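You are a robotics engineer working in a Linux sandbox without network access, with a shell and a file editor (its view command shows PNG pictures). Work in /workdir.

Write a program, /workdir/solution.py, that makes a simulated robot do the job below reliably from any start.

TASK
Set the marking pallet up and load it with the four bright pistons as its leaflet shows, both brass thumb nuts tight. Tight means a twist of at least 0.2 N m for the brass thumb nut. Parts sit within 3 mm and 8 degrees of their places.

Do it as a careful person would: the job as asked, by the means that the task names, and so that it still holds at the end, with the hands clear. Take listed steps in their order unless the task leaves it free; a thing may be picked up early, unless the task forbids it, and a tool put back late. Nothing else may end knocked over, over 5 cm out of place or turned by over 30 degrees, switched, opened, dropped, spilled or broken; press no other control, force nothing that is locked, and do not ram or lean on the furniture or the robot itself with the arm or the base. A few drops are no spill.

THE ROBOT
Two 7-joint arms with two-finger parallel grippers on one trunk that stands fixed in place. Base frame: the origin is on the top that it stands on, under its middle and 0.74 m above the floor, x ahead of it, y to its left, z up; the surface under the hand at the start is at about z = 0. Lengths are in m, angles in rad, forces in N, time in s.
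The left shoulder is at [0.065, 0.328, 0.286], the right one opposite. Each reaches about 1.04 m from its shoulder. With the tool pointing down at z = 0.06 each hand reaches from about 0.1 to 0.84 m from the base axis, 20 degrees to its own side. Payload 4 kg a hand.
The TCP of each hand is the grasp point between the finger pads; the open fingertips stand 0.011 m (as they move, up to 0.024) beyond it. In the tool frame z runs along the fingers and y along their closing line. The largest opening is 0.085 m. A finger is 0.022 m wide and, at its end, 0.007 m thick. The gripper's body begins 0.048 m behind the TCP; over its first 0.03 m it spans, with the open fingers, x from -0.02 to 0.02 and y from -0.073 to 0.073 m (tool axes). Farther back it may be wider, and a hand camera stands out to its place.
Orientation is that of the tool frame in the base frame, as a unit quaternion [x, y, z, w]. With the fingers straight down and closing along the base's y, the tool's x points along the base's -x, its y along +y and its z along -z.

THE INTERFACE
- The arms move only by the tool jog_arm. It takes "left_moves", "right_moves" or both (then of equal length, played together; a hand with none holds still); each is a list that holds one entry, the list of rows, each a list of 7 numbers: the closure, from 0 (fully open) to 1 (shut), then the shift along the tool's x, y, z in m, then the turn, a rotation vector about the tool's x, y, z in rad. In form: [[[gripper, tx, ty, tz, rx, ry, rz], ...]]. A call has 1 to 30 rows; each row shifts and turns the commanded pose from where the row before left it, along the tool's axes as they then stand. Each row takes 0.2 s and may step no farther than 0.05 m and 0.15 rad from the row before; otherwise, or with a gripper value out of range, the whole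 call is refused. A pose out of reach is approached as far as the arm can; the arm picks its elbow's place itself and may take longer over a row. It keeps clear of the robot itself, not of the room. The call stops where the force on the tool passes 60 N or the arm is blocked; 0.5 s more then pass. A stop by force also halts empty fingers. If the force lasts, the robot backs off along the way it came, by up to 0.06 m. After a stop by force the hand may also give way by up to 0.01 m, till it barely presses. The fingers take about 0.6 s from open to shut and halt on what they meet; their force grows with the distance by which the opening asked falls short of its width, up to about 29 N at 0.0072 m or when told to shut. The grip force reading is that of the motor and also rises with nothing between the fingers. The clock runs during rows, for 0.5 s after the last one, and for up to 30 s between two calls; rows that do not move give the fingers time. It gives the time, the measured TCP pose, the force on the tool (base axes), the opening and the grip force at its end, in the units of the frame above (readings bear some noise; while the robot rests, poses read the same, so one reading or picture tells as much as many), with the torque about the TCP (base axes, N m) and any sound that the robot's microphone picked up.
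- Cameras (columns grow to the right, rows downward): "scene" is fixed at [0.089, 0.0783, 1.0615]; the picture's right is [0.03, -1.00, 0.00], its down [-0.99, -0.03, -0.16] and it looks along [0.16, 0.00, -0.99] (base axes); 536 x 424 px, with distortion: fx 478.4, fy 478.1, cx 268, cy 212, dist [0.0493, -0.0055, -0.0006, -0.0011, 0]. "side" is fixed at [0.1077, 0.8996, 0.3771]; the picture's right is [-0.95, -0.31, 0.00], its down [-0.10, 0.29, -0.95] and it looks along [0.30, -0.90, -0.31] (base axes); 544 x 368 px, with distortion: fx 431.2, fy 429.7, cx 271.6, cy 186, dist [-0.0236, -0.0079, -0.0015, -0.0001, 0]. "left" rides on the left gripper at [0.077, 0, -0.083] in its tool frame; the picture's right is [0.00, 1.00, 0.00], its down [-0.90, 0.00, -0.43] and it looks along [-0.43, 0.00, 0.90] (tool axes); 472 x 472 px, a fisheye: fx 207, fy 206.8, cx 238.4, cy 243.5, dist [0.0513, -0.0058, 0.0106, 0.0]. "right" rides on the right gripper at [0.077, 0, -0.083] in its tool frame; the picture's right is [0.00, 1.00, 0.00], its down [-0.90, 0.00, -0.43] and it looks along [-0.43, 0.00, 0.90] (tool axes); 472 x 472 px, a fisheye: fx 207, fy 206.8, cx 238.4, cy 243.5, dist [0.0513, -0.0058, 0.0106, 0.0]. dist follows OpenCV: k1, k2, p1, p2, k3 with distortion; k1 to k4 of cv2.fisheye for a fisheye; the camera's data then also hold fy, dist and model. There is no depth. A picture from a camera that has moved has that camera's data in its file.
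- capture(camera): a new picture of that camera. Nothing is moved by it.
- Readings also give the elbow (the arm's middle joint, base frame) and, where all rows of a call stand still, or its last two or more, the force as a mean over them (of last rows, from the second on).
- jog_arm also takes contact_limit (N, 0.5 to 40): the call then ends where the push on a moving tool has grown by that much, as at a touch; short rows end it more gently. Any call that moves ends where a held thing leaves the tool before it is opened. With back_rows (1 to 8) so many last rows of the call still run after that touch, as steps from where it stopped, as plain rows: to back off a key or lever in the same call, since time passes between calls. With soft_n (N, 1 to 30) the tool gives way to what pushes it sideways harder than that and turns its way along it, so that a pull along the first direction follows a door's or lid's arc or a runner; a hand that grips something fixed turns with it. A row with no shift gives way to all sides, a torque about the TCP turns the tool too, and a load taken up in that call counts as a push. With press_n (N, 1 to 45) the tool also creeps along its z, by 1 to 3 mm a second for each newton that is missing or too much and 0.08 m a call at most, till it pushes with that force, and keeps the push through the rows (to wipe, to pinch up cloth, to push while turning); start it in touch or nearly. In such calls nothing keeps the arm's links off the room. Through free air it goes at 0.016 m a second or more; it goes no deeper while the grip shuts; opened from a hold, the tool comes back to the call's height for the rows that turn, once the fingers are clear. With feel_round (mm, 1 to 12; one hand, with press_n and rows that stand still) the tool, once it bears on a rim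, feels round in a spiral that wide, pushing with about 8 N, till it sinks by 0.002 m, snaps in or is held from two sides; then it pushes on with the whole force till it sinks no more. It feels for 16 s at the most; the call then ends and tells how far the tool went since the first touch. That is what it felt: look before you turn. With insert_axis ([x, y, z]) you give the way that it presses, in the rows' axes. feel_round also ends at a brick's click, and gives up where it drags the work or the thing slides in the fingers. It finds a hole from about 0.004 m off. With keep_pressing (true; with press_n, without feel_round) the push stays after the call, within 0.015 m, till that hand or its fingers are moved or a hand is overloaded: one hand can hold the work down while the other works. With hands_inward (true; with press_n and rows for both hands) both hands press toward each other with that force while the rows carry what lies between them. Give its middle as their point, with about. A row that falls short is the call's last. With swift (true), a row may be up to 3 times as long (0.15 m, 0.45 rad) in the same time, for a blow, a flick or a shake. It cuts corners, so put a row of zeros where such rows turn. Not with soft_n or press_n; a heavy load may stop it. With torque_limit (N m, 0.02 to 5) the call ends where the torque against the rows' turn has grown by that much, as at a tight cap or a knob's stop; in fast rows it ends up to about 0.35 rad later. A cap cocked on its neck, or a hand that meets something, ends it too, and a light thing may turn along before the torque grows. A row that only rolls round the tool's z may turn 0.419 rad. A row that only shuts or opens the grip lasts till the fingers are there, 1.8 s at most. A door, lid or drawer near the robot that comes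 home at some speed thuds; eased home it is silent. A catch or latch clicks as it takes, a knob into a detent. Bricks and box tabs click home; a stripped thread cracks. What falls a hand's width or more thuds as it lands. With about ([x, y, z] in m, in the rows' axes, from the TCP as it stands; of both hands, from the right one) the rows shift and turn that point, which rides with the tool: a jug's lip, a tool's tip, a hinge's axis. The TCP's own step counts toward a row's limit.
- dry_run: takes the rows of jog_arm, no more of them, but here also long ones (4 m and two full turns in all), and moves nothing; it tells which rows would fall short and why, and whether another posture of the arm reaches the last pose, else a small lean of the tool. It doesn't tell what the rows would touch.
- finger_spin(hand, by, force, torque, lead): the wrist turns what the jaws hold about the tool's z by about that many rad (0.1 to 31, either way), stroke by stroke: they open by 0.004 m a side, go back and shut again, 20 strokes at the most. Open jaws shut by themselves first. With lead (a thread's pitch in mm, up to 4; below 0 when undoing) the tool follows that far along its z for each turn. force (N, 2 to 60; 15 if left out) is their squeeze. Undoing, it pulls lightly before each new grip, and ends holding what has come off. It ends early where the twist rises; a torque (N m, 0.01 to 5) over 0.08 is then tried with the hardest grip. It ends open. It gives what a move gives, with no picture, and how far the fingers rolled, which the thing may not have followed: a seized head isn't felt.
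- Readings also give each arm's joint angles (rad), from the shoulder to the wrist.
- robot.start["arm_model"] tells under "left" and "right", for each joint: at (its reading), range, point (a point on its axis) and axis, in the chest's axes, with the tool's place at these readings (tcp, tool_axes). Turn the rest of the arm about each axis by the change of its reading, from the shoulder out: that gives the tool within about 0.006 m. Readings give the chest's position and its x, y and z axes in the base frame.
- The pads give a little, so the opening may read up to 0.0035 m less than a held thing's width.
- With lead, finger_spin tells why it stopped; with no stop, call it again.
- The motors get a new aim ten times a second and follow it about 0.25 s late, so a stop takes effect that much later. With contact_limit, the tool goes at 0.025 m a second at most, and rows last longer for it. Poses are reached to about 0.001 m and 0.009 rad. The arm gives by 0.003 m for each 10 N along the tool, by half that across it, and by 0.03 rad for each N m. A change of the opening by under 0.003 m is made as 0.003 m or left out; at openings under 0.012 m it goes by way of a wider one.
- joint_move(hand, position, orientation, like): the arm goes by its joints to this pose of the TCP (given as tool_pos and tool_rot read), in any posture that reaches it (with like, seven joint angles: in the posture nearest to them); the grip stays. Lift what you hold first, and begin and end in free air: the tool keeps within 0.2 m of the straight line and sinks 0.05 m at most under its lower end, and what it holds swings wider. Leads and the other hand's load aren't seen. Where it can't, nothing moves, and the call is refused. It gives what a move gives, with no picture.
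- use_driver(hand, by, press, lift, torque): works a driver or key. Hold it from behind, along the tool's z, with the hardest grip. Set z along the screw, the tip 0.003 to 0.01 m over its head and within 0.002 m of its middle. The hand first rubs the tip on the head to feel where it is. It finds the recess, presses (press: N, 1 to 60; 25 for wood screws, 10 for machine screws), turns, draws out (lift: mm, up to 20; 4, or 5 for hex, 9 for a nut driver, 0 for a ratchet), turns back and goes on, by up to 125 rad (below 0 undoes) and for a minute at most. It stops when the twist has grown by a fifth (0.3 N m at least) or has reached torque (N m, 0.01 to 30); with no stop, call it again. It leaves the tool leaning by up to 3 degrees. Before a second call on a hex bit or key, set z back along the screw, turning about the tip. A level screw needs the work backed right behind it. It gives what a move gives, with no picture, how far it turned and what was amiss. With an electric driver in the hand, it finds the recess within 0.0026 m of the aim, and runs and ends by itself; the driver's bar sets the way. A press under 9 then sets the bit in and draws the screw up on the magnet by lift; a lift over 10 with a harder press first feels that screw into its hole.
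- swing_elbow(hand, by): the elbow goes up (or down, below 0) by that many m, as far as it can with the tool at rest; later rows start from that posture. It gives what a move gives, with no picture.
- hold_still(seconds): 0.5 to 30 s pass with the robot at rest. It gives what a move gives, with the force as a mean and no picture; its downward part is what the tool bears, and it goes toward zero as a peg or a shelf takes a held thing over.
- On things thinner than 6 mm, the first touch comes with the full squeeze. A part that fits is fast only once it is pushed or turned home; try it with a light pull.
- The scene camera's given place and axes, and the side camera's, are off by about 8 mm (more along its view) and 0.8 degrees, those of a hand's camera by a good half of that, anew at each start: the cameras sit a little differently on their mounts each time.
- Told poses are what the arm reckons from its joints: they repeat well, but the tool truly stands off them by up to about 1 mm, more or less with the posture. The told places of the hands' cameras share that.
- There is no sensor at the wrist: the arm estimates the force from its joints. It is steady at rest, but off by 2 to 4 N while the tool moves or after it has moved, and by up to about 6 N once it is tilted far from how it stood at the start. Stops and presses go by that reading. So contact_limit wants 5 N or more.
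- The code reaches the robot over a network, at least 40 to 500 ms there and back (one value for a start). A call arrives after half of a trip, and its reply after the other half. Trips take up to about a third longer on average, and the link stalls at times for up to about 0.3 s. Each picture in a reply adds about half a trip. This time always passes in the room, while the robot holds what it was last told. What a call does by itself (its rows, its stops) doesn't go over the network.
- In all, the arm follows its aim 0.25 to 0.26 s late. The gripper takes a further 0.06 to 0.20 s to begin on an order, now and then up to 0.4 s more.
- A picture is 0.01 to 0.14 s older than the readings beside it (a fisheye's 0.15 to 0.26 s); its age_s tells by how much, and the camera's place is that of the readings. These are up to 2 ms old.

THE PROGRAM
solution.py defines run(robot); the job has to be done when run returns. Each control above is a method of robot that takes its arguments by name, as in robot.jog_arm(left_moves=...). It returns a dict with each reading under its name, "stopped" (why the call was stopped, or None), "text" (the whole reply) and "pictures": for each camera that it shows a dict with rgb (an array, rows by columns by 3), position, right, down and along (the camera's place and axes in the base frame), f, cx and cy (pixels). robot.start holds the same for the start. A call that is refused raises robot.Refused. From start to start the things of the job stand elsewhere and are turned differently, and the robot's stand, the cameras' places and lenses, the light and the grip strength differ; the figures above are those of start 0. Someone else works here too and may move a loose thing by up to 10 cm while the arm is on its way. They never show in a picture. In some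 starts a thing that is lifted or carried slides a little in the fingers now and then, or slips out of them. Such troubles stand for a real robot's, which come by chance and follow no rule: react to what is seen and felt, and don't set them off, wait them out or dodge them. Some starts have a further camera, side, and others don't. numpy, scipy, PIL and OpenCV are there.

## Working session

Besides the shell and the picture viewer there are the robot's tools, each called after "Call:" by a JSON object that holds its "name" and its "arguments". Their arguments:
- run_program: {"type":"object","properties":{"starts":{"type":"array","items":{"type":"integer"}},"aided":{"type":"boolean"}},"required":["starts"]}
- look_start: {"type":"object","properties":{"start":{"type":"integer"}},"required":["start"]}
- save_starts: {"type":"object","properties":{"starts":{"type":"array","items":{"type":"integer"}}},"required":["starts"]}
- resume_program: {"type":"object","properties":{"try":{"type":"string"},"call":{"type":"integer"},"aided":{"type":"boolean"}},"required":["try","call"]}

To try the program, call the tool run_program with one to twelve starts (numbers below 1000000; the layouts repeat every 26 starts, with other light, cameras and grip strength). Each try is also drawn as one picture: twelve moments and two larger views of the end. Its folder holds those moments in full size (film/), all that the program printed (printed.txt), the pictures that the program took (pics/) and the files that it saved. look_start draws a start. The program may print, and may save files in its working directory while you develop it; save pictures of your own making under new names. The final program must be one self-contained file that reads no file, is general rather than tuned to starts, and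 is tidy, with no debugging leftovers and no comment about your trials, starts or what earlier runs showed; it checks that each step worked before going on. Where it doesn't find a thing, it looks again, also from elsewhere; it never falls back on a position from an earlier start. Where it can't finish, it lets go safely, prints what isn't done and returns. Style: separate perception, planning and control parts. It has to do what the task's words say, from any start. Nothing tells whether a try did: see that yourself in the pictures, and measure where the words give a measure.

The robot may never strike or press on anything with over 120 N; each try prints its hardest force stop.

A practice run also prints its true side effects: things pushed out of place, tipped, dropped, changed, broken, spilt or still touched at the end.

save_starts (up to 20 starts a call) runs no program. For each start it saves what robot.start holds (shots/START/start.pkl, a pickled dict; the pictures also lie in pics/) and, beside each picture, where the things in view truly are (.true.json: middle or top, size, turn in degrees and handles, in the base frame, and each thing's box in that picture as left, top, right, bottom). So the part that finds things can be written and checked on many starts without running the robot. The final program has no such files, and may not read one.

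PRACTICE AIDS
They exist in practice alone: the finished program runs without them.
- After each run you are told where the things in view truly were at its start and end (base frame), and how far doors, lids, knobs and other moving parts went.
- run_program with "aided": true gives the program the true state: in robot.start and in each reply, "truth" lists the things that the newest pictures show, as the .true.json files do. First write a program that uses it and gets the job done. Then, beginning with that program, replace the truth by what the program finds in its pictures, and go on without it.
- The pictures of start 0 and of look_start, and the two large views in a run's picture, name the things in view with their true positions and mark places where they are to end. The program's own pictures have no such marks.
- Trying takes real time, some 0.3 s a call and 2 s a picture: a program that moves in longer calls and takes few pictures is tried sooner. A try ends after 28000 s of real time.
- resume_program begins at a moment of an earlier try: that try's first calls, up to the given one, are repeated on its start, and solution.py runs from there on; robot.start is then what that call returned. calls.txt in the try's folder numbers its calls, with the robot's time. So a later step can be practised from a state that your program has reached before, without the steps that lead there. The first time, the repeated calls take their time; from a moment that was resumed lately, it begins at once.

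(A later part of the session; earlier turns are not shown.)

```bash
cd /workdir && cat src/40_camera.py src/45_fit.py src/47_calibrate.py src/50_layout.py
```

```text
# ======================================================================================
# Perception: cameras and colours
# ======================================================================================


LAYERS = ("red", "blue", "yellow", "green", "grey", "shade", "slate", "dark", "wood", "paper")
EDGE_NOISE = 0.5


def ramp(value, low, high):
    return np.clip((value - low) / (high - low), 0, 1)


class View:
    """One picture with its camera's place and lens."""

    def __init__(self, picture, blockers):
        self.blockers, self.trust = blockers, 0.2
        self.rgb = np.asarray(picture["rgb"], np.float32)
        left, _, right = np.linalg.svd(
            np.array([picture["right"], picture["down"], picture["along"]], float).T)
        self.told = pose(picture["position"], left @ right)
        self.frame = self.told
        self.focal = np.array([picture["f"], picture.get("fy", picture["f"])], float)
        self.centre = np.array([picture["cx"], picture["cy"]], float)
        self.dist = np.zeros(5)
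        self.dist[:len(picture.get("dist", []))] = picture.get("dist", [])
        self.fisheye = picture.get("model") == "fisheye"
        self.valid = np.ones(self.rgb.shape[:2], np.float32)
        if self.fisheye:
            rows, columns = np.indices(self.valid.shape)
            radius = np.hypot(columns - self.centre[0], rows - self.centre[1])
            self.valid[radius > min(self.valid.shape) / 2 + 3] = 0
        self.layers, self.open = {}, None

    @property
    def eye(self):
        return self.frame[:3, 3]

    def lens(self, local):
        """Pixels of points that are given in the camera's axes."""
        x, y, z = np.moveaxis(local, -1, 0)
        k = self.dist
        if self.fisheye:
            radius = np.hypot(x, y) + 1e-12
            angle = np.arctan2(radius, z)
            t = angle * angle
            scale = angle * (1 + t * (k[0] + t * (k[1] + t * (k[2] + t * k[3])))) / radius
            a, b = x * scale, y * scale
        else:
            z = np.maximum(z, 1e-3)
            x, y = np.clip(x / z, -1.5, 1.5), np.clip(y / z, -1.5, 1.5)
            t = x * x + y * y
            scale = 1 + t * (k[0] + t * (k[1] + t * k[4]))
            a = x * scale + 2 * k[2] * x * y + k[3] * (t + 2 * x * x)
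            b = y * scale + k[2] * (t + 2 * y * y) + 2 * k[3] * x * y
        return np.stack([a, b], axis=-1) * self.focal + self.centre

    def project(self, points):
        return self.lens((np.asarray(points, float) - self.eye) @ self.frame[:3, :3])

    def rays(self, pixels):
        seen = (np.asarray(pixels, float) - self.centre) / self.focal
        guess = seen.copy()
        for _ in range(12):
            if self.fisheye:
                angle = norm(guess)[..., None]
                local = np.concatenate([unit(guess) * np.sin(angle), np.cos(angle)], axis=-1)
            else:
                local = unit(np.concatenate([guess, np.ones_like(guess[..., :1])], axis=-1))
            guess = guess + 0.7 * (seen - (self.lens(local) - self.centre) / self.focal)
        return local @ self.frame[:3, :3].T

    def on_level(self, pixels, height):
        """Where the rays of these pixels meet a level plane."""
        rays = self.rays(pixels)
        return self.eye + rays * ((height - self.eye[2]) / np.minimum(rays[..., 2:], -1e-3))

    def pixel_size(self, point):
        return norm(np.asarray(point) - self.eye) / self.focal[0]

    @staticmethod
    def sample(image, pixels, method=cv2.INTER_LINEAR):
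        pixels = np.asarray(pixels, np.float32)
        flat = pixels.reshape(-1, 2)
        width = min(len(flat), 4096)
        if not width:
            return np.zeros(pixels.shape[:-1] + image.shape[2:], image.dtype)
        padded = np.resize(flat, (-(-len(flat) // width), width, 2))
        values = cv2.remap(image, padded, None, method, borderMode=cv2.BORDER_CONSTANT)
        values = values.reshape((-1,) + image.shape[2:])[:len(flat)]
        return values.reshape(pixels.shape[:-1] + image.shape[2:])

    def sees(self, points):
        return self.sample(self.valid, self.project(points)) > 0.99

    def covered_by(self, solid):
        """Which pixels show a solid, with a small rim."""
        rows, columns = np.mgrid[1.5:self.valid.shape[0]:4, 1.5:self.valid.shape[1]:4]
        hit = solid.entry(self.eye, self.eye + self.rays(np.stack([columns, rows], axis=-1))) < 2
        hit = cv2.resize(hit.astype(np.float32), self.valid.shape[::-1])
        return (cv2.dilate(hit, np.ones((5, 5))) > 0.1).astype(np.float32)

    def unblocked(self):
        """Which pixels show the room and not the robot."""
        if self.open is None:
            self.open = self.valid * (1 - self.covered_by(self.blockers.grown(3 * MM)))
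        return self.open

    def layer(self, name):
        """How much each pixel looks like a colour; shade and slate only count as differences."""
        if not self.layers:
            red, green, blue = np.moveaxis(np.log(cv2.GaussianBlur(self.rgb, (0, 0), 0.6) + 4), -1, 0)
            warm, gold, light = red - green, green - blue, np.maximum(np.maximum(red, green), blue)
            grey = ramp(np.abs(warm + gold), 0.34, 0.16) * ramp(np.abs(warm), 0.22, 0.1)
            wood = ramp(warm, 0.06, 0.11) * ramp(warm, 0.4, 0.3) * ramp(gold, 0.08, 0.14) * ramp(gold, 0.5, 0.4)
            lit = (wood > 0.9) & (self.valid > 0)
            light -= np.percentile(light[lit], 75) if lit.any() else light.mean()
            self.layers = {
                "red": ramp(warm, 0.35, 0.75) * ramp(gold - warm, 0.1, -0.1),
                "blue": ramp(-warm - gold, 0.3, 0.7) * ramp(gold, -0.05, -0.2),
                "yellow": ramp(gold, 0.45, 0.85) * ramp(gold - warm, 0.1, 0.3) * ramp(warm, -0.2, -0.05),
                "green": ramp(np.minimum(-warm, gold), 0.12, 0.32),
                "grey": grey * ramp(light, -0.75, -0.45),
                "shade": -1.2 * light,
                "slate": 0.6 * grey - light,
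                "dark": grey * ramp(light, -0.2, -0.5),
                "wood": wood * ramp(light, -0.75, -0.5),
                "paper": ramp(warm, 0.13, 0.08) * ramp(np.abs(gold), 0.3, 0.22) * ramp(light, -0.1, 0.15),
            }
        return self.layers[name].astype(np.float32, copy=False)
CREASE, ANY_EDGE = -2, -1


@dataclass
class Edges:
    """Edges of a model as found in one picture."""

    points: np.ndarray
    slopes: np.ndarray
    offsets: np.ndarray
    found: np.ndarray
    weights: np.ndarray

    def jacobian(self, anchor):
        """Pixels that each edge moves per shift along and turn about the anchor's axes."""
        lever = np.cross(self.points - anchor[:3, 3], self.slopes)
        return np.hstack([self.slopes @ anchor[:3, :3], lever @ anchor[:3, :3]])

    def hits(self):
        return self.found * np.exp(-0.5 * (self.offsets / 0.9) ** 2)

    def support(self):
        return np.sum(self.hits() * self.weights) / (self.weights.sum() + 1)


def visible_edges(view, model, frame, blockers):
    """The model's edge points in sight, their normals, and which colour layer falls across each."""
    eye = apply(inverse(frame), view.eye)
    points, tangents = (np.concatenate(p) for p in zip(model.creases, model.solid.flanks(eye, model.spacing)))
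    normals = unit(np.cross(tangents, points - eye))
    probe = 1.5 * normals * (norm(points - eye) / view.focal[0])[:, None]
    layers = np.full(len(points), CREASE)
    for colour, solid in model.paints[::-1]:
        if colour:
            on_it = np.abs(solid.distance(points)) < 0.05 * MM
            behind, ahead = (np.isfinite(solid.entry(eye, points + s * probe)) for s in (-1, 1))
            outline = on_it & (behind != ahead)
            normals[outline & ahead] *= -1
            layers[outline] = LAYERS.index(colour)
    for mark in model.marks:
        facing = unit(eye - mark.points) @ mark.normal > 0.3
        outward = np.cross(mark.tangents, mark.normal)[facing] * mark.sign
        across = unit(np.cross(mark.tangents, mark.points - eye))[facing]
        across *= np.sign(np.sum(across * outward, axis=1))[:, None]
        points, normals = np.vstack([points, mark.points[facing]]), np.vstack([normals, across])
        layers = np.append(layers, np.full(len(across), LAYERS.index(mark.layer) if mark.layer else ANY_EDGE))
    free = model.solid.grown(-0.02 * MM).entry(eye, points) > 1
    points, normals, layers = apply(frame, points[free]), normals[free] @ frame[:3, :3].T, layers[free]
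    size = view.pixel_size(points)[:, None]
    free = view.sees(points)
    for side in (-1.5, 1.5):
        free &= blockers.entry(view.eye, points + side * size * normals) > 1
    return points[free], normals[free], layers[free]


def find_edges(view, model, frame, blockers, reach):
    """Searches across each of the model's edges, as far as reach pixels, for the real one.

    An edge with the wrong colour behind it counts less but still counts, for gloss and shade hide colours.
    """
    points, normals, layers = visible_edges(view, model, frame, blockers)
    if not len(points):
        return Edges(points, normals, *np.zeros((3, 0)))
    pixels = view.project(points)
    along = unit(view.project(points + 1e-5 * np.cross(normals, unit(points - view.eye))) - pixels)
    across = along[:, ::-1] * [1, -1]
    scale = np.sum((view.project(points + 1e-5 * normals) - pixels) * across, axis=1) / 1e-5
    across *= np.sign(scale)[:, None]
    steps = np.arange(-math.ceil(reach * 3) - 4, math.ceil(reach * 3) + 5) / 3
    track = pixels[:, None] + steps[:, None] * across[:, None]
    colour = sum(view.sample(view.rgb, track + s * along[:, None], cv2.INTER_CUBIC) for s in (-0.7, 0.7))
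    contrast = norm(colour[:, 5:-1] - colour[:, 1:-5]) / 2
    gate = np.full(contrast.shape, 1.0)
    for index in set(layers[layers >= 0]):
        level = view.sample(view.layer(LAYERS[index]), track[layers == index])
        gate[layers == index] = np.clip((level[:, :-6] - level[:, 6:]) / 0.25, 0.3, 1)
    steps = steps[3:-3]
    left, peak, right = contrast[:, :-2], contrast[:, 1:-1], contrast[:, 2:]
    strength = np.where((peak >= left) & (peak > right), peak * gate[:, 1:-1], 0)
    best = np.argmax(np.sqrt(strength) * np.exp(-0.5 * (steps[1:-1] / reach) ** 2), axis=1)
    left, peak, right, strength, gate = (v[np.arange(len(best)), best]
                                         for v in (left, peak, right, strength, gate[:, 1:-1]))
    offsets = steps[best + 1] + np.clip((left - right) / (left - 2 * peak + right - 1e-6), -1, 1) / 6
    found = ramp(strength, 5, 17) * (0.65 + 0.35 * gate)
    return Edges(points, normals * np.abs(scale)[:, None], offsets, found, np.where(layers == CREASE, 0.35, 1))


def robust_step(jacobian, offsets, weights, spread, pull, scale):
    """The step that best explains the offsets, against a prior that pulls it back to -pull."""
    step = np.zeros(len(spread))
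    for width in (2 * scale, scale, scale, scale):
        share = weights / (1 + ((offsets - jacobian @ step) / width) ** 2) ** 2 / EDGE_NOISE ** 2
        information = (jacobian.T * share) @ jacobian + np.diag(spread ** -2.0)
        step = np.linalg.solve(information, jacobian.T @ (share * offsets) - pull / spread ** 2)
    return step


def twist(step):
    return pose(step[:3], rotation(step[3:]))


@dataclass
class Fit:
    """A pose found from edges; for each picture, the share that agree and how many were in sight."""

    frame: np.ndarray
    supports: list
    counts: list

    @property
    def support(self):
        return np.dot(self.supports, self.counts) / (sum(self.counts) + 1e-9)


def fit_edges(model, frame, sights, spread, reaches=(3, 2, 1.5, 1.5), axes=None):
    """Moves a model till its edges lie on those of some pictures, given with what blocks them.

    spread is the prior's standard deviation (mm and degrees) along and about the given axes.
    """
    spread = np.concatenate([np.array(spread[:3]) * MM, np.radians(spread[3:])]) + 1e-7
    anchor = pose(apply(frame, model.middle), np.eye(3) if axes is None else axes)
    total = np.zeros(6)
    for reach in reaches:
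        edges = [find_edges(view, model, frame, blockers, reach) for view, blockers in sights]
        weights = np.concatenate([e.found * e.weights for e in edges])
        step = robust_step(np.vstack([e.jacobian(anchor) for e in edges]),
                           np.concatenate([e.offsets for e in edges]), weights, spread, total, reach / 2)
        frame = anchor @ twist(step) @ inverse(anchor) @ frame
        for e in edges:
            e.offsets -= e.jacobian(anchor) @ step
        anchor[:3, 3] = apply(frame, model.middle)
        total += step
    return Fit(frame, [e.support() for e in edges], [e.weights.sum() for e in edges])
def calibrate(sights, pallet):
    """Finds how a hand's camera truly sits on its mount, and the pallet's pose with it."""
    spread = np.array([0.03, 0.03, 0.02 * MM, 0.001, 0.001, 0.1] + [0.005] * 3 + [0.015] * 3)
    mount, total = np.eye(4), np.zeros(12)
    for reach in (14, 10, 7, 4, 3, 2, 1.5, 1.5):
        edges = [find_edges(view, PALLET, pallet, blockers, reach) for view, blockers in sights]
        rows = [np.hstack([e.jacobian(pallet), -e.jacobian(view.frame)])
                for e, (view, _) in zip(edges, sights)]
        step = robust_step(np.vstack(rows), np.concatenate([e.offsets for e in edges]),
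                           np.concatenate([e.found * e.weights for e in edges]), spread, total, reach / 2)
        pallet, mount, total = pallet @ twist(step[:6]), mount @ twist(step[6:]), total + step
        for view, _ in sights:
            view.frame = view.told @ mount
    return mount, Fit(pallet, [e.support() for e in edges], [e.weights.sum() for e in edges])
# ======================================================================================
# Perception: the bench, the pallet, the kit board and the leaflets
# ======================================================================================

CELL = 0.005
GRID_X, GRID_Y = np.arange(-0.25, 0.95, CELL), np.arange(-0.9, 1.3, CELL)


def plan_of(views, layer, height):
    """A colour layer as seen from above at one height, and how well each cell was seen."""
    cells = np.stack(np.broadcast_arrays(GRID_X[:, None], GRID_Y, height), axis=-1)
    total, weight = np.zeros((2,) + cells.shape[:2], np.float32)
    for view in views:
        pixels = view.project(cells)
        drop = unit(view.eye - cells)[..., 2]
        share = view.sample(view.unblocked(), pixels) * ramp(drop, 0.1, 0.6) * view.trust
        share *= (2 * MM / np.maximum(view.pixel_size(cells), MM)) ** 2
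        total += share * view.sample(view.layer(layer), pixels)
        weight += share
    return total / (weight + 1e-6), weight > 0.03


def stamp(probes, yaws):
    """How well a pattern of (plan, points, weight) probes matches at each cell, and at which yaw."""
    best = np.full((len(GRID_X), len(GRID_Y)), -np.inf, np.float32)
    best_yaw, rim = np.zeros_like(best), 64
    padded = [np.pad(plan * np.float32(weight / len(points)), rim) for plan, points, weight in probes]
    for yaw in yaws:
        score = np.zeros_like(best)
        for plan, (_, points, _) in zip(padded, probes):
            for i, j in np.round(points @ turn(Z, yaw)[:2, :2].T / CELL).astype(int) + rim:
                score += plan[i:i + score.shape[0], j:j + score.shape[1]]
        best_yaw[score > best] = yaw
        best = np.maximum(best, score)
    return best, best_yaw


def peak_of(score, yaws, height):
    i, j = np.unravel_index(np.argmax(score), score.shape)
    return score[i, j], flat_pose(GRID_X[i], GRID_Y[j], height, float(yaws[i, j]))


def signed_plan(views, layer, height):
    """1 where the colour is, -1 where it is not, and 0 where nothing was seen."""
    plan, seen = plan_of(views, layer, height)
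    return (2 * plan - 1) * seen


def rectangle(half_x, half_y, spacing):
    corners = np.array([(half_x, half_y), (-half_x, half_y), (-half_x, -half_y), (half_x, -half_y)])
    return np.vstack([line(a, b, spacing)[0] for a, b in zip(corners, np.roll(corners, 1, axis=0))])


def find_pallet(view):
    """Looks for the pallet's coloured rings and its outline in one picture."""
    probes = [(signed_plan([view], "grey", PALLET_TOP), rectangle(0.095, 0.09, 0.06), 0.25),
              (signed_plan([view], "grey", PALLET_TOP), rectangle(0.118, 0.112, 0.06), -0.15)]
    for colour, seats in SEATS.items():
        rings = [circle(0.0155, np.array([x, y, 0]) * MM, Z, 1)[0][::2, :2] for x, y in seats]
        probes.append((plan_of([view], colour, PALLET_TOP)[0], np.vstack(rings), 0.5))
    _, frame = peak_of(*stamp(probes, np.radians(np.arange(0, 180, 4))), PALLET_TOP)
    return fit_pallet([(view, view.blockers)], frame)


def fit_pallet(sights, frame):
    """Fits the pallet both ways round; only its socket tells them apart."""
    twins = [frame, frame @ flat_pose(0, 0, 0, np.pi)]
    fits = [fit_edges(PALLET, twin, sights, (10, 10, 8, 1, 1, 5), (6, 4, 3, 2, 1.5)) for twin in twins]
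    socket = Model(PALLET.paints[1:2])
    return max(fits, key=lambda fit: fit.support + 0.3 * fit_edges(
        socket, fit.frame, sights, (1, 1, 0, 0, 0, 0), (2,)).support)


def find_kit(views, pallet):
    plan = signed_plan(views, "paper", KIT_TOP)
    cells = np.stack(np.broadcast_arrays(GRID_X[:, None], GRID_Y, 0.01), axis=-1)
    plan[PALLET.solid[:1].moved(pallet).distance(cells) < 0.005] = -1
    probes = [(plan, rectangle(0.088, 0.135, 0.04), 0.4), (plan, rectangle(0.04, 0.08, 0.06), 0.2),
              (plan, rectangle(0.108, 0.155, 0.04), -0.4)]
    score, frame = peak_of(*stamp(probes, np.radians(np.arange(0, 180, 3))), KIT_TOP)
    sights = [(view, view.blockers) for view in views if view.trust == 1]
    if score < 0.45:
        return None
    return fit_edges(KIT, frame, sights, (8, 8, 0, 0, 0, 3), (5, 3, 2)).frame if sights else frame


def find_leaflets(views):
    """The leaflets stand at the bench's far side, leaning back, and face the robot."""
    probes = []
    for up in (0.012, 0.08, 0.15, 0.22, 0.29):
        x, _, z = apply(LEAFLET_SLOPE, up * Z)
        plan = signed_plan(views, "paper", z)
        probes += [(plan, np.array([(x, -0.2), (x, 0.2)]), 0.05), (plan, np.array([(x, -0.222), (x, 0.222)]), -0.05)]
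    across = np.linspace(-0.2, 0.2, 9)
    for up, weight in ((0.008, 0.2), (-0.012, -0.2), (0.304, 0.05), (0.325, -0.05)):
        x, _, z = apply(LEAFLET_SLOPE, up * Z)
        probes.append((signed_plan(views, "paper", z), np.stack(np.broadcast_arrays(x, across), -1), weight))
    score, yaws = stamp(probes, np.radians(np.arange(-24, 25, 2)))
    score[GRID_X < 0.35] = 0
    sights, leaflets = [(view, view.blockers) for view in views if view.trust == 1], []
    while len(leaflets) < 2:
        match, frame = peak_of(score, yaws, 0.0)
        if match < 0.42:
            break
        if sights:
            frame = fit_edges(LEAFLET, frame, sights, (8, 8, 0, 0, 0, 2), (5, 3, 2)).frame
        leaflets.append(frame)
        score[:, np.abs(GRID_Y - frame[1, 3]) < 0.42] = 0
    return leaflets


def find_bench_end(views, beyond):
    """The y of the bench's left end: the longest line past a given y where the wood gives out."""
    wood, seen = plan_of(views, "wood", 0.0)
    step = (wood[:, :-4] - wood[:, 4:]) * (seen[:, :-4] & seen[:, 4:])
    score = ndimage.uniform_filter1d(step.sum(axis=0), 3) * (GRID_Y[2:-2] > beyond)
    return GRID_Y[2:-2][np.argmax(score)] if score.max() * CELL > 0.1 else None
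```

```bash
cd /workdir && cat src/55_detect.py src/56_ground.py src/58_scene.py
```

```text
# ======================================================================================
# Perception: the loose parts
# ======================================================================================

STEADY, LEANING = (6, 6, 0.6, 0.7, 0.7, 10), (6, 6, 6, 9, 9, 9)
LIKELY, SURE, CERTAIN = 0.5, 0.65, 0.8
STAMP, SLACK = 30, 7


@dataclass(eq=False)
class Part:
    """A part as last seen; since is the first picture that can show it lying like this."""

    kind: Kind
    frame: np.ndarray
    spread: tuple
    score: float = 0.0
    since: int = 0
    grain: float = 1.0
    goal: np.ndarray = None

    @property
    def middle(self):
        return apply(self.frame, self.kind.model.middle)

    @property
    def trusted(self):
        """A fallen part has so many ways to match that it counts only when seen from near."""
        fallen = tilt_of(self.frame) > 0.7
        return self.goal is not None or self.score > SURE and (self.grain < 1.2 * MM or not fallen)

    @property
    def solid(self):
        return self.kind.model.solid.moved(self.frame)


def resting_turns(kind, tilts):
    """The ways in which a kind can lie at the given tilts, as far as its outline tells them apart."""
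    yaws = np.radians(np.arange(0, 360, 15))
    rolls = [0.0] if kind.is_round else np.radians(np.arange(0, 360 / kind.symmetry, 45))
    turns = []
    for tilt in tilts:
        if tilt % 180:
            turns += [turn(Z, yaws) @ turn(X, math.radians(tilt)) @ turn(Z, roll) for roll in rolls]
        else:
            own = yaws[:1] if kind.is_round else yaws[:len(yaws) // kind.symmetry]
            turns.append(turn(Z, own) @ turn(X, math.radians(tilt)))
    return np.concatenate(turns)


def resting_poses(kind, tilts, view, ray, level):
    """Poses in which a kind rests on the given level with its coloured middle on a ray."""
    turns = resting_turns(kind, tilts)
    heights = level - (turns[:, 2] @ kind.model.hull.T).min(axis=1)
    in_hole = (turns[:, 2, 2] > 0.999) & (heights > level + MM) & (level > 0)
    turns = np.concatenate([turns, turns[in_hole]])
    heights = np.concatenate([heights, np.full(in_hole.sum(), level)])
    middles = turns @ kind.model.middle
    points = view.eye + ray * ((heights + middles[:, 2] - view.eye[2]) / ray[2])[:, None]
    return pose(points - middles, turns)


def match_outlines(view, model, frames, blockers, lookalikes):
    """Slides the outline of each pose over the model's colour; gives scores and shifted poses."""
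    middles = apply(frames, [model.middle])[:, 0]
    along, reach = unit(middles[0] - view.eye), np.median(norm(middles - view.eye))
    across = swing(-Z, along)[:, :2].T
    cell = model.blob_radius / (STAMP / 2 - 3.5)
    steps = (np.arange(STAMP + 2 * SLACK) - (STAMP - 1) / 2 - SLACK) * cell
    cells = view.eye + reach * along + steps[:, None, None] * across[1] + steps[:, None] * across[0]
    known = view.sees(cells) & (blockers.entry(view.eye, cells) > 1)
    known &= np.isinf(lookalikes.entry(view.eye, cells))
    member = view.sample(view.layer(model.colour), view.project(cells)) * known
    rays = apply(frames, model.blob.hull().reshape(-1, 3)) - view.eye
    corners = (rays @ across.T) * (reach / cell / (rays @ along))[..., None] + (STAMP - 1) / 2
    stamps = np.zeros((len(frames), 2, STAMP, STAMP), np.uint8)
    for (inside, band), pieces in zip(stamps, np.round(corners * 16).astype(np.int32).reshape(len(frames), -1, 32, 2)):
        for points in pieces:
            middle = points.mean(axis=0)
            points = points - 7 * unit(points - middle)
            cv2.fillConvexPoly(inside, cv2.convexHull(points.astype(np.int32)), 1, cv2.LINE_8, 4)
        band[:] = cv2.dilate(inside, np.ones((5, 5), np.uint8)) - inside
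    stamps = stamps.reshape(-1, STAMP * STAMP).astype(np.float32)
    windows = np.lib.stride_tricks.sliding_window_view(np.float32([member, known]), (STAMP, STAMP), (1, 2))
    coloured, seen = np.moveaxis((stamps @ windows.reshape(-1, STAMP * STAMP).T).reshape(len(stamps), 2, -1), 1, 0)
    share = coloured / np.maximum(seen, 0.75 * stamps.sum(axis=1)[:, None] + 1)
    scores = share[0::2] - share[1::2]
    rows, columns = np.divmod(scores.argmax(axis=1), 2 * SLACK + 1)
    rays = along * reach + cell * np.stack([columns - SLACK, rows - SLACK], axis=-1) @ across
    found = view.eye + rays * ((middles[:, 2] - view.eye[2]) / rays[:, 2])[:, None]
    return scores.max(axis=1), shifted(frames, found - middles)


def best_outlines(kind, scores, frames, count):
    """The best matching poses that differ from each other."""
    chosen = []
    for i in np.argsort(-scores)[:60]:
        if len(chosen) == count or scores[i] < max(0.35, scores.max() - 0.2):
            break
        turns = [kind.mismatch(frames[i], other, kind.is_round)[1] for _, other in chosen]
        heights = [abs(frames[i, 2, 3] - other[2, 3]) for _, other in chosen]
        if all(angle > 0.35 or height > 8 * MM for angle, height in zip(turns, heights)):
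            chosen.append((scores[i], frames[i]))
    return chosen


def crown_share(kind, frame, view, blockers):
    """How much of a piston's crown, round its bowl, is evenly light."""
    points = apply(frame, circle(0.38 * kind.width, kind.model.middle, Z, 4 * MM)[0])
    clear = view.sees(points) & (blockers.entry(view.eye, points) > 1)
    return (view.sample(view.layer("grey"), view.project(points[clear])).sum() + 1) / (clear.sum() + 1)


def bore_angle(kind, frame, sights):
    """The turn about a piston's axis that lays its pin bore on the darkest spot of its side."""
    mark = kind.model.marks[-1]
    centre = mark.points.mean(axis=0)
    rim = (mark.points - centre)[np.abs(mark.points - centre)[:, 2] < 4 * MM]
    inside, beside = centre + np.vstack([0.6 * rim, 0.25 * rim]), centre + rim * [1.45, 1, 1]
    angles = np.radians(np.arange(0, 360, 2.0))
    turned_frames = frame @ pose(matrix=turn(Z, angles))
    evidence = np.zeros(len(angles))
    for view, blockers in sights:
        points = [apply(turned_frames, p) for p in (inside, beside)]
        dark, light = (view.sample(view.layer("shade"), view.project(p)).mean(axis=1) for p in points)
        middles = points[0].mean(axis=1)
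        facing = np.sum(unit(view.eye - middles) * turned_frames[:, :3, 1], axis=1)
        clear = (view.sees(points[1]) & (blockers.entry(view.eye, points[1]) > 1)).all(axis=1)
        size = np.clip(facing * 5 * MM / view.pixel_size(middles) - 0.5, 0, 3)
        evidence += clear * size * (np.minimum(dark - light, 1.2) - 0.25)
    evidence = ndimage.gaussian_filter1d(evidence.reshape(2, -1).sum(axis=0), 1.5, mode="wrap")
    return wrap(angles[np.argmax(evidence)], np.pi), evidence.max()
class Ground:
    """Where the bench has been seen bare, and where something unknown stands on it."""

    PITCH, LEVELS = 0.01, np.array([0.004, 0.025, 0.05, 0.08])

    def __init__(self):
        x, y = np.arange(-0.04, 0.75, self.PITCH), np.arange(-0.6, 1.15, self.PITCH)
        self.cells = np.stack(np.meshgrid(x, y, self.LEVELS, indexing="ij"), axis=-1)
        self.spots = self.cells[:, :, 0] * [1, 1, 0]
        self.bare = np.zeros(self.cells.shape[:3], bool)
        self.filled = np.zeros(self.cells.shape[:3], int)
        self.searched = np.zeros(self.cells.shape[:2], bool)

    def note(self, view, known):
        """Wood frees all that lies before it; anything else that isn't known may fill it."""
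        explained = view.covered_by(known.grown(4 * MM))
        wood = cv2.blur(view.layer("wood"), (3, 3))
        pixels = view.project(self.cells)
        usable = (view.sample(view.unblocked(), pixels) > 0.99) & (view.pixel_size(self.cells) < 2.6 * MM)
        usable &= unit(view.eye - self.cells)[..., 2] > 0.35
        self.bare |= usable & (view.sample(wood, pixels) > 0.5)
        self.filled += usable & (view.sample(np.maximum(wood, explained), pixels) < 0.2)
        near = usable[..., 1] & (view.pixel_size(self.spots) < 1.9 * MM)
        near[near] = known.entry(view.eye, self.cells[..., 1, :][near]) > 0.9
        self.searched |= near

    def clutter(self, bench_end, known):
        """Upright blocks round the things that were seen but are none of the known ones."""
        solid = (self.filled > 0) & ~self.bare
        foot = solid[..., 0] & (self.spots[..., 1] < bench_end - 0.03) & (self.spots[..., 0] > 0.02)
        foot[foot] = known.distance(self.cells[..., 0, :][foot]) > 0.02
        foot = ndimage.binary_opening(foot, np.ones((2, 2)))
        heights = np.append(0, self.LEVELS + 0.02)[np.cumprod(solid, axis=-1).sum(axis=-1)] * foot
        blocks = []
        for i, j in np.unique(np.argwhere(foot) // 4, axis=0) * 4:
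            tile = np.s_[i:i + 4, j:j + 4]
            points = self.spots[tile][foot[tile]]
            low, high = points.min(axis=0) - self.PITCH / 2, points.max(axis=0) + self.PITCH / 2
            high[2] = np.percentile(heights[tile][foot[tile]], 75)
            blocks.append(piece((low + high) / 2, (high - low) / 2))
        return joined(blocks)

    def bare_spots(self):
        return self.spots[ndimage.binary_erosion(self.bare[..., 0], iterations=3)]

    def next_search(self, wanted, near):
        """The middle of the best patch that is wanted and not yet searched; it then counts as searched."""
        unseen = ndimage.gaussian_filter((wanted & ~self.searched).astype(float), 0.06 / self.PITCH)
        if unseen.max() < 0.05:
            return None
        worth = unseen * np.exp(-norm(self.spots - near) / 0.15) * (unseen >= 0.05)
        spot = self.spots[np.unravel_index(np.argmax(worth), worth.shape)]
        self.searched |= norm(self.spots - spot) < 0.08
        return spot
class Scene:
    """What is known of the bench, kept up to date from the hands' pictures."""

    def __init__(self):
        self.views, self.parts, self.leaflets = [], [], []
        self.pallet = self.kit = self.bench_end = None
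        self.clutter, self.ground = Solid(), Ground()

    def read_layout(self, views):
        """Finds the things that stay where they are; what a picture doesn't show is kept."""
        if self.pallet is None:
            fits = [find_pallet(view) for view in views]
            fit = max(fits, key=lambda f: f.support * min(1, f.counts[0] / 400))
            if fit.support < 0.6 or fit.counts[0] < 300:
                return
            self.pallet = flat_pose(*fit.frame[:2, 3], PALLET_TOP, yaw_of(fit.frame))
        kit = find_kit(views, self.pallet)
        self.kit = self.kit if kit is None else kit
        self.leaflets = find_leaflets(views) or self.leaflets
        beyond = (self.pallet if self.kit is None else self.kit)[1, 3] + 0.08
        self.bench_end = find_bench_end(views, beyond) or self.bench_end or beyond

    def furniture(self):
        solid = joined(LEAFLET.solid.moved(frame) for frame in self.leaflets)
        for model, frame in ((PALLET, self.pallet), (KIT, self.kit)):
            solid += Solid() if frame is None else model.solid.moved(frame)
        return solid

    def room(self):
        """The bench top, the wall behind the leaflets, and the space past the bench's end behind the arm."""
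        wall = min([frame[0, 3] for frame in self.leaflets], default=0.55) / MM + 190
        return (block((-1500, 1500), (-2000, 2000), (-200, 0)) + block((wall, 1500), (-2000, 2000), (0, 2000))
                + block((-900, 50), (self.bench_end / MM, 2000), (0, 2000)) + self.stands())

    def stands(self):
        return joined(LEAFLET_STAND.moved(frame) for frame in self.leaflets)

    def obstacles(self, but=None):
        return self.room() + self.furniture() + self.clutter + self.solids(but)

    def solids(self, but=None):
        return joined(part.solid for part in self.parts if part is not but)

    def sight(self, view, but=None):
        """A picture with all that may hide something in it."""
        return view, view.blockers + self.furniture().grown(-0.7 * MM) + self.solids(but).grown(-0.3 * MM)

    def level_under(self, view, ray):
        """The height of the board or bench top on which a thing along this ray would stand."""
        levels = [0.0]
        for model, frame in ((PALLET, self.pallet), (KIT, self.kit)):
            if frame is not None:
                point = view.eye + ray * (frame[2, 3] + 0.02 - view.eye[2]) / ray[2]
                edge = np.min(model.blob.half[0, :2] - np.abs(apply(inverse(frame), point)[:2]))
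                levels = [frame[2, 3]] + levels * int(edge < 0.03) if edge > -0.015 else levels
        return levels

    def loose(self, kind):
        return [part for part in self.parts if part.kind is kind and part.goal is None]

    def missing(self, kind):
        return sum(part.kind is kind and part.trusted for part in self.parts) < len(kind.goals)

    def open_goals(self, kind):
        return [goal for goal in kind.goals if all(part.goal is not goal for part in self.parts)]

    def witnesses(self, part, view):
        """The sharpest earlier pictures that show a place from other sides than this one does."""
        point, chosen = part.middle, [view]
        earlier = [v for v in self.views[part.since:] if v is not view and v.pixel_size(point) < 2.2 * MM]
        for other in sorted(earlier[-40:], key=lambda v: v.pixel_size(point)):
            if (all(unit(point - other.eye) @ unit(point - v.eye) < 0.97 for v in chosen)
                    and other.sees(point) and other.blockers.entry(other.eye, point) > 1):
                chosen.append(other)
        return chosen[1:3]

    def refine(self, part, view, known=None, reaches=(4, 3, 2, 1.5)):
        """A part fitted to a picture, and to earlier ones as far as they agree."""
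        kind, model = part.kind, part.kind.model
        sights = [self.sight(v, known) for v in [view] + self.witnesses(part, view)]
        frame = part.frame
        fit = fit_edges(model, frame, sights[:1], part.spread, reaches)
        if fit.supports[0] > 0.35 and len(sights) > 1:
            joint = fit_edges(model, fit.frame if part.spread is STEADY else frame, sights, part.spread, reaches)
            if joint.supports[0] > fit.supports[0] - 0.08:
                fit = joint
        if part.spread is STEADY:
            middle = apply(fit.frame, model.middle)
            fit.frame = turned(fit.frame, swing(fit.frame[:3, 2], frame[:3, 2]), middle)
            fit.frame[2, 3] = frame[2, 3]
        agreeing = sum(max(0, support - 0.4) for support in fit.supports[1:])
        score = fit.supports[0] + 0.15 * agreeing + 0.03 * (part.spread is STEADY)
        if kind in PISTONS:
            score *= ramp(crown_share(kind, fit.frame, *sights[0]), 0.55, 0.9)
            sights = [sight for sight, support in zip(sights, fit.supports) if support > 0.4] or sights[:1]
            fit.frame = fit.frame @ flat_pose(0, 0, 0, bore_angle(kind, fit.frame, sights)[0])
        return Part(kind, fit.frame, part.spread, score, part.since, view.pixel_size(part.middle))

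    def identify(self, view, ray, colour, known=None):
        """The part of this colour that best explains what is seen along a ray, if any does."""
        _, blockers = self.sight(view, known)
        lookalikes = self.lookalikes(colour, known)
        kinds = [kind for kind in STEPS if kind.model.colour == colour
                 and sum(p.kind is kind and p.goal is not None for p in self.parts) < len(kind.goals)]
        best = None
        for fallen in (False, True):
            for kind in kinds:
                tilts = kind.falls if fallen else (0,) + kind.leans
                if not tilts:
                    continue
                frames = np.concatenate([resting_poses(kind, tilts, view, ray, level)
                                         for level in self.level_under(view, ray)])
                matches = match_outlines(view, kind.model, frames, blockers, lookalikes)
                for outline, frame in best_outlines(kind, *matches, 4):
                    spread = STEADY if abs(frame[2, 2]) > 0.999 else LEANING
                    part = self.refine(Part(kind, frame, spread, since=known.since if known else 0), view, known)
                    part.score = 0.75 * part.score + 0.25 * outline - 0.03 * fallen
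                    best = part if best is None or part.score > best.score else best
            if best and best.score > CERTAIN:
                break
        return best if best and best.score > LIKELY else None

    def lookalikes(self, colour, but=None):
        """Known things that show the same colour."""
        solid = joined(part.solid for part in self.parts if part is not but and part.kind.model.colour == colour)
        if colour in SEATS:
            solid += joined(rod(41, (0, 1), x, y) for x, y in SEATS[colour]).moved(self.pallet)
        return solid

    def unexplained(self, view, colour):
        """Rays through the middles of the patches of a colour that nothing known accounts for."""
        mask = (view.layer(colour) * view.unblocked() > 0.5).astype(np.uint8)
        rays = view.rays(np.stack([columns, rows], axis=-1))
        spots = view.eye + rays * (-view.eye[2] / np.minimum(rays[:, 2:], -0.3))
        keep = (rays[:, 2] < -0.3) & (spots[:, 1] < self.bench_end + 0.06) & (np.abs(spots[:, 0] - 0.3) < 0.5)
        hiding = self.lookalikes(colour) + self.stands()
        hiding += self.furniture() if colour == "grey" else Solid()
        hiding += PALLET.solid.moved(self.pallet)[2:] if colour == "dark" else Solid()
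        keep[keep] = np.isinf(hiding.grown(2 * MM).entry(view.eye, spots[keep]))
        mask[rows[~keep], columns[~keep]] = 0
        _, _, stats, centres = cv2.connectedComponentsWithStats(mask)
        radii = [kind.model.blob_radius for kind in STEPS if kind.model.colour == colour]
        found = []
        for area, ray in zip(stats[1:, cv2.CC_STAT_AREA], view.rays(centres[1:])):
            grain = view.pixel_size(view.eye + ray * (0.02 - view.eye[2]) / ray[2])
            if grain < 2.4 * MM and 0.4 * min(radii) < grain * math.sqrt(area) < 2.6 * max(radii):
                found.append(ray)
        return found

    def in_sight(self, view, part):
        _, blockers = self.sight(view, part)
        points = apply(part.frame, part.kind.model.blob.grown(-MM).hull().reshape(-1, 3))
        points = points[points[:, 2] >= np.median(points[:, 2]) - MM]
        clear = view.sample(view.unblocked(), view.project(points)) > 0.99
        return np.mean(clear & (blockers.entry(view.eye, points) > 1)) > 0.75

    def update(self, view, focus=None):
        """Checks the loose parts in a new picture, the one in focus afresh, and looks for missing ones."""
        self.views.append(view)
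        for part in [p for p in self.parts if p.goal is None]:
            grain = view.pixel_size(part.middle)
            if part is focus or (grain < max(MM, 0.8 * part.grain) and self.in_sight(view, part)):
                self.recheck(part, view, part is focus)
        for colour in dict.fromkeys(kind.model.colour for kind in STEPS if self.missing(kind)):
            for ray in self.unexplained(view, colour):
                part = self.identify(view, ray, colour)
                if part and self.solids().distance(part.middle) > 2 * MM:
                    self.parts.append(part)
        self.ground.note(view, self.furniture() + self.stands() + self.solids())
        self.clutter = self.ground.clutter(self.bench_end, self.furniture() + self.stands() + self.solids())

    def recheck(self, part, view, in_focus):
        """A part that a passing picture doesn't confirm is doubted at first, and forgotten the next time."""
        seen = self.refine(part, view, part)
        if seen.score < CERTAIN or seen.spread is LEANING:
            fresh = self.identify(view, unit(part.middle - view.eye), part.kind.model.colour, part)
            seen = fresh if fresh and fresh.score > seen.score else seen
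        if seen.score > LIKELY:
            vars(part).update(vars(seen))
        elif part.score > SURE and not in_focus:
            part.score = SURE
        else:
            self.parts.remove(part)

    def follow_pallet(self, view):
        """Fits the pallet in a new picture; small differences are mostly the arm's own errors."""
        sight = view, view.blockers + self.solids().grown(0.5 * MM)
        before = find_edges(view, PALLET, self.pallet, sight[1], 1.5).support()
        fit = fit_edges(PALLET, self.pallet, [sight], (4, 4, 0.4, 0.1, 0.1, 2), (3 if before > 0.7 else 6, 3, 2, 1.5))
        if fit.support > 0.6 and fit.counts[0] > 60:
            distance, _ = gap(fit.frame, self.pallet)
            moved = distance > MM and fit.support > before + 0.15
            self.set_pallet(between(self.pallet, fit.frame, 1.0 if moved else 0.4 * min(1, MM / distance)))
        return fit

    def set_pallet(self, frame):
        frame = flat_pose(*frame[:2, 3], PALLET_TOP, yaw_of(frame))
        for part in self.parts:
            if part.goal is not None:
                part.frame = frame @ inverse(self.pallet) @ part.frame
        self.pallet = frame

    def find_held(self, view, kind, tool, hold):
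        """Where a held part sits in the tool's axes; it may have slid down or swung between the pads."""
        sights, best = [(view, view.blockers)], None
        pivot = apply(hold, np.mean(kind.face[1:]) * MM * Z)
        axes = swing(tool[:3, 2], -Z) @ tool[:3, :3]
        for swung, slid in itertools.product((0, -7, 7, -16, 16, -28, 28), (0, 4, 9)):
            guess = tool @ turned(hold, turn(Y, math.radians(swung)), pivot)
            spread = (0.35, 0.5, 1.5, 0.3, 3 if swung else 0.7, 1.5)
            fit = fit_edges(kind.model, shifted(guess, -slid * MM * Z), sights, spread, (4, 3, 2, 1.5), axes)
            if best is None or fit.support > max(best.support + 0.05, 0.7):
                best = fit
            if best.support > (CERTAIN if swung or slid else LIKELY):
                break
        return Fit(inverse(tool) @ best.frame, best.supports, best.counts)

    def find_seated(self, view, kind, frame):
        """A part at the pose in which it belongs."""
        fit = fit_edges(kind.model, frame, [self.sight(view)], (0.6, 0.6, 0.4, 0.3, 0.3, 3), (3, 2, 1.5))
        return Part(kind, fit.frame, STEADY, fit.support, len(self.views), view.pixel_size(frame[:3, 3]))

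    def tab_hole(self, view, point):
        """Where the hole in the tab of the seated spigot next to a point now is."""
        spigots = [p for p in self.parts if p.kind in SPIGOTS and p.goal is not None]
        part = min(spigots, key=lambda p: norm(p.middle - point))
        seat = self.pallet @ part.goal
        seat = part.kind.twin(seat, part.frame, True)
        fit = fit_edges(part.kind.model, seat, [self.sight(view, part)], (0.3, 0.3, 0.2, 0.1, 0.1, 4), (4, 3, 2, 1.5))
        if fit.support > LIKELY:
            part.frame = fit.frame
        return apply(part.frame, np.array(TAB_HOLE) * MM)
```

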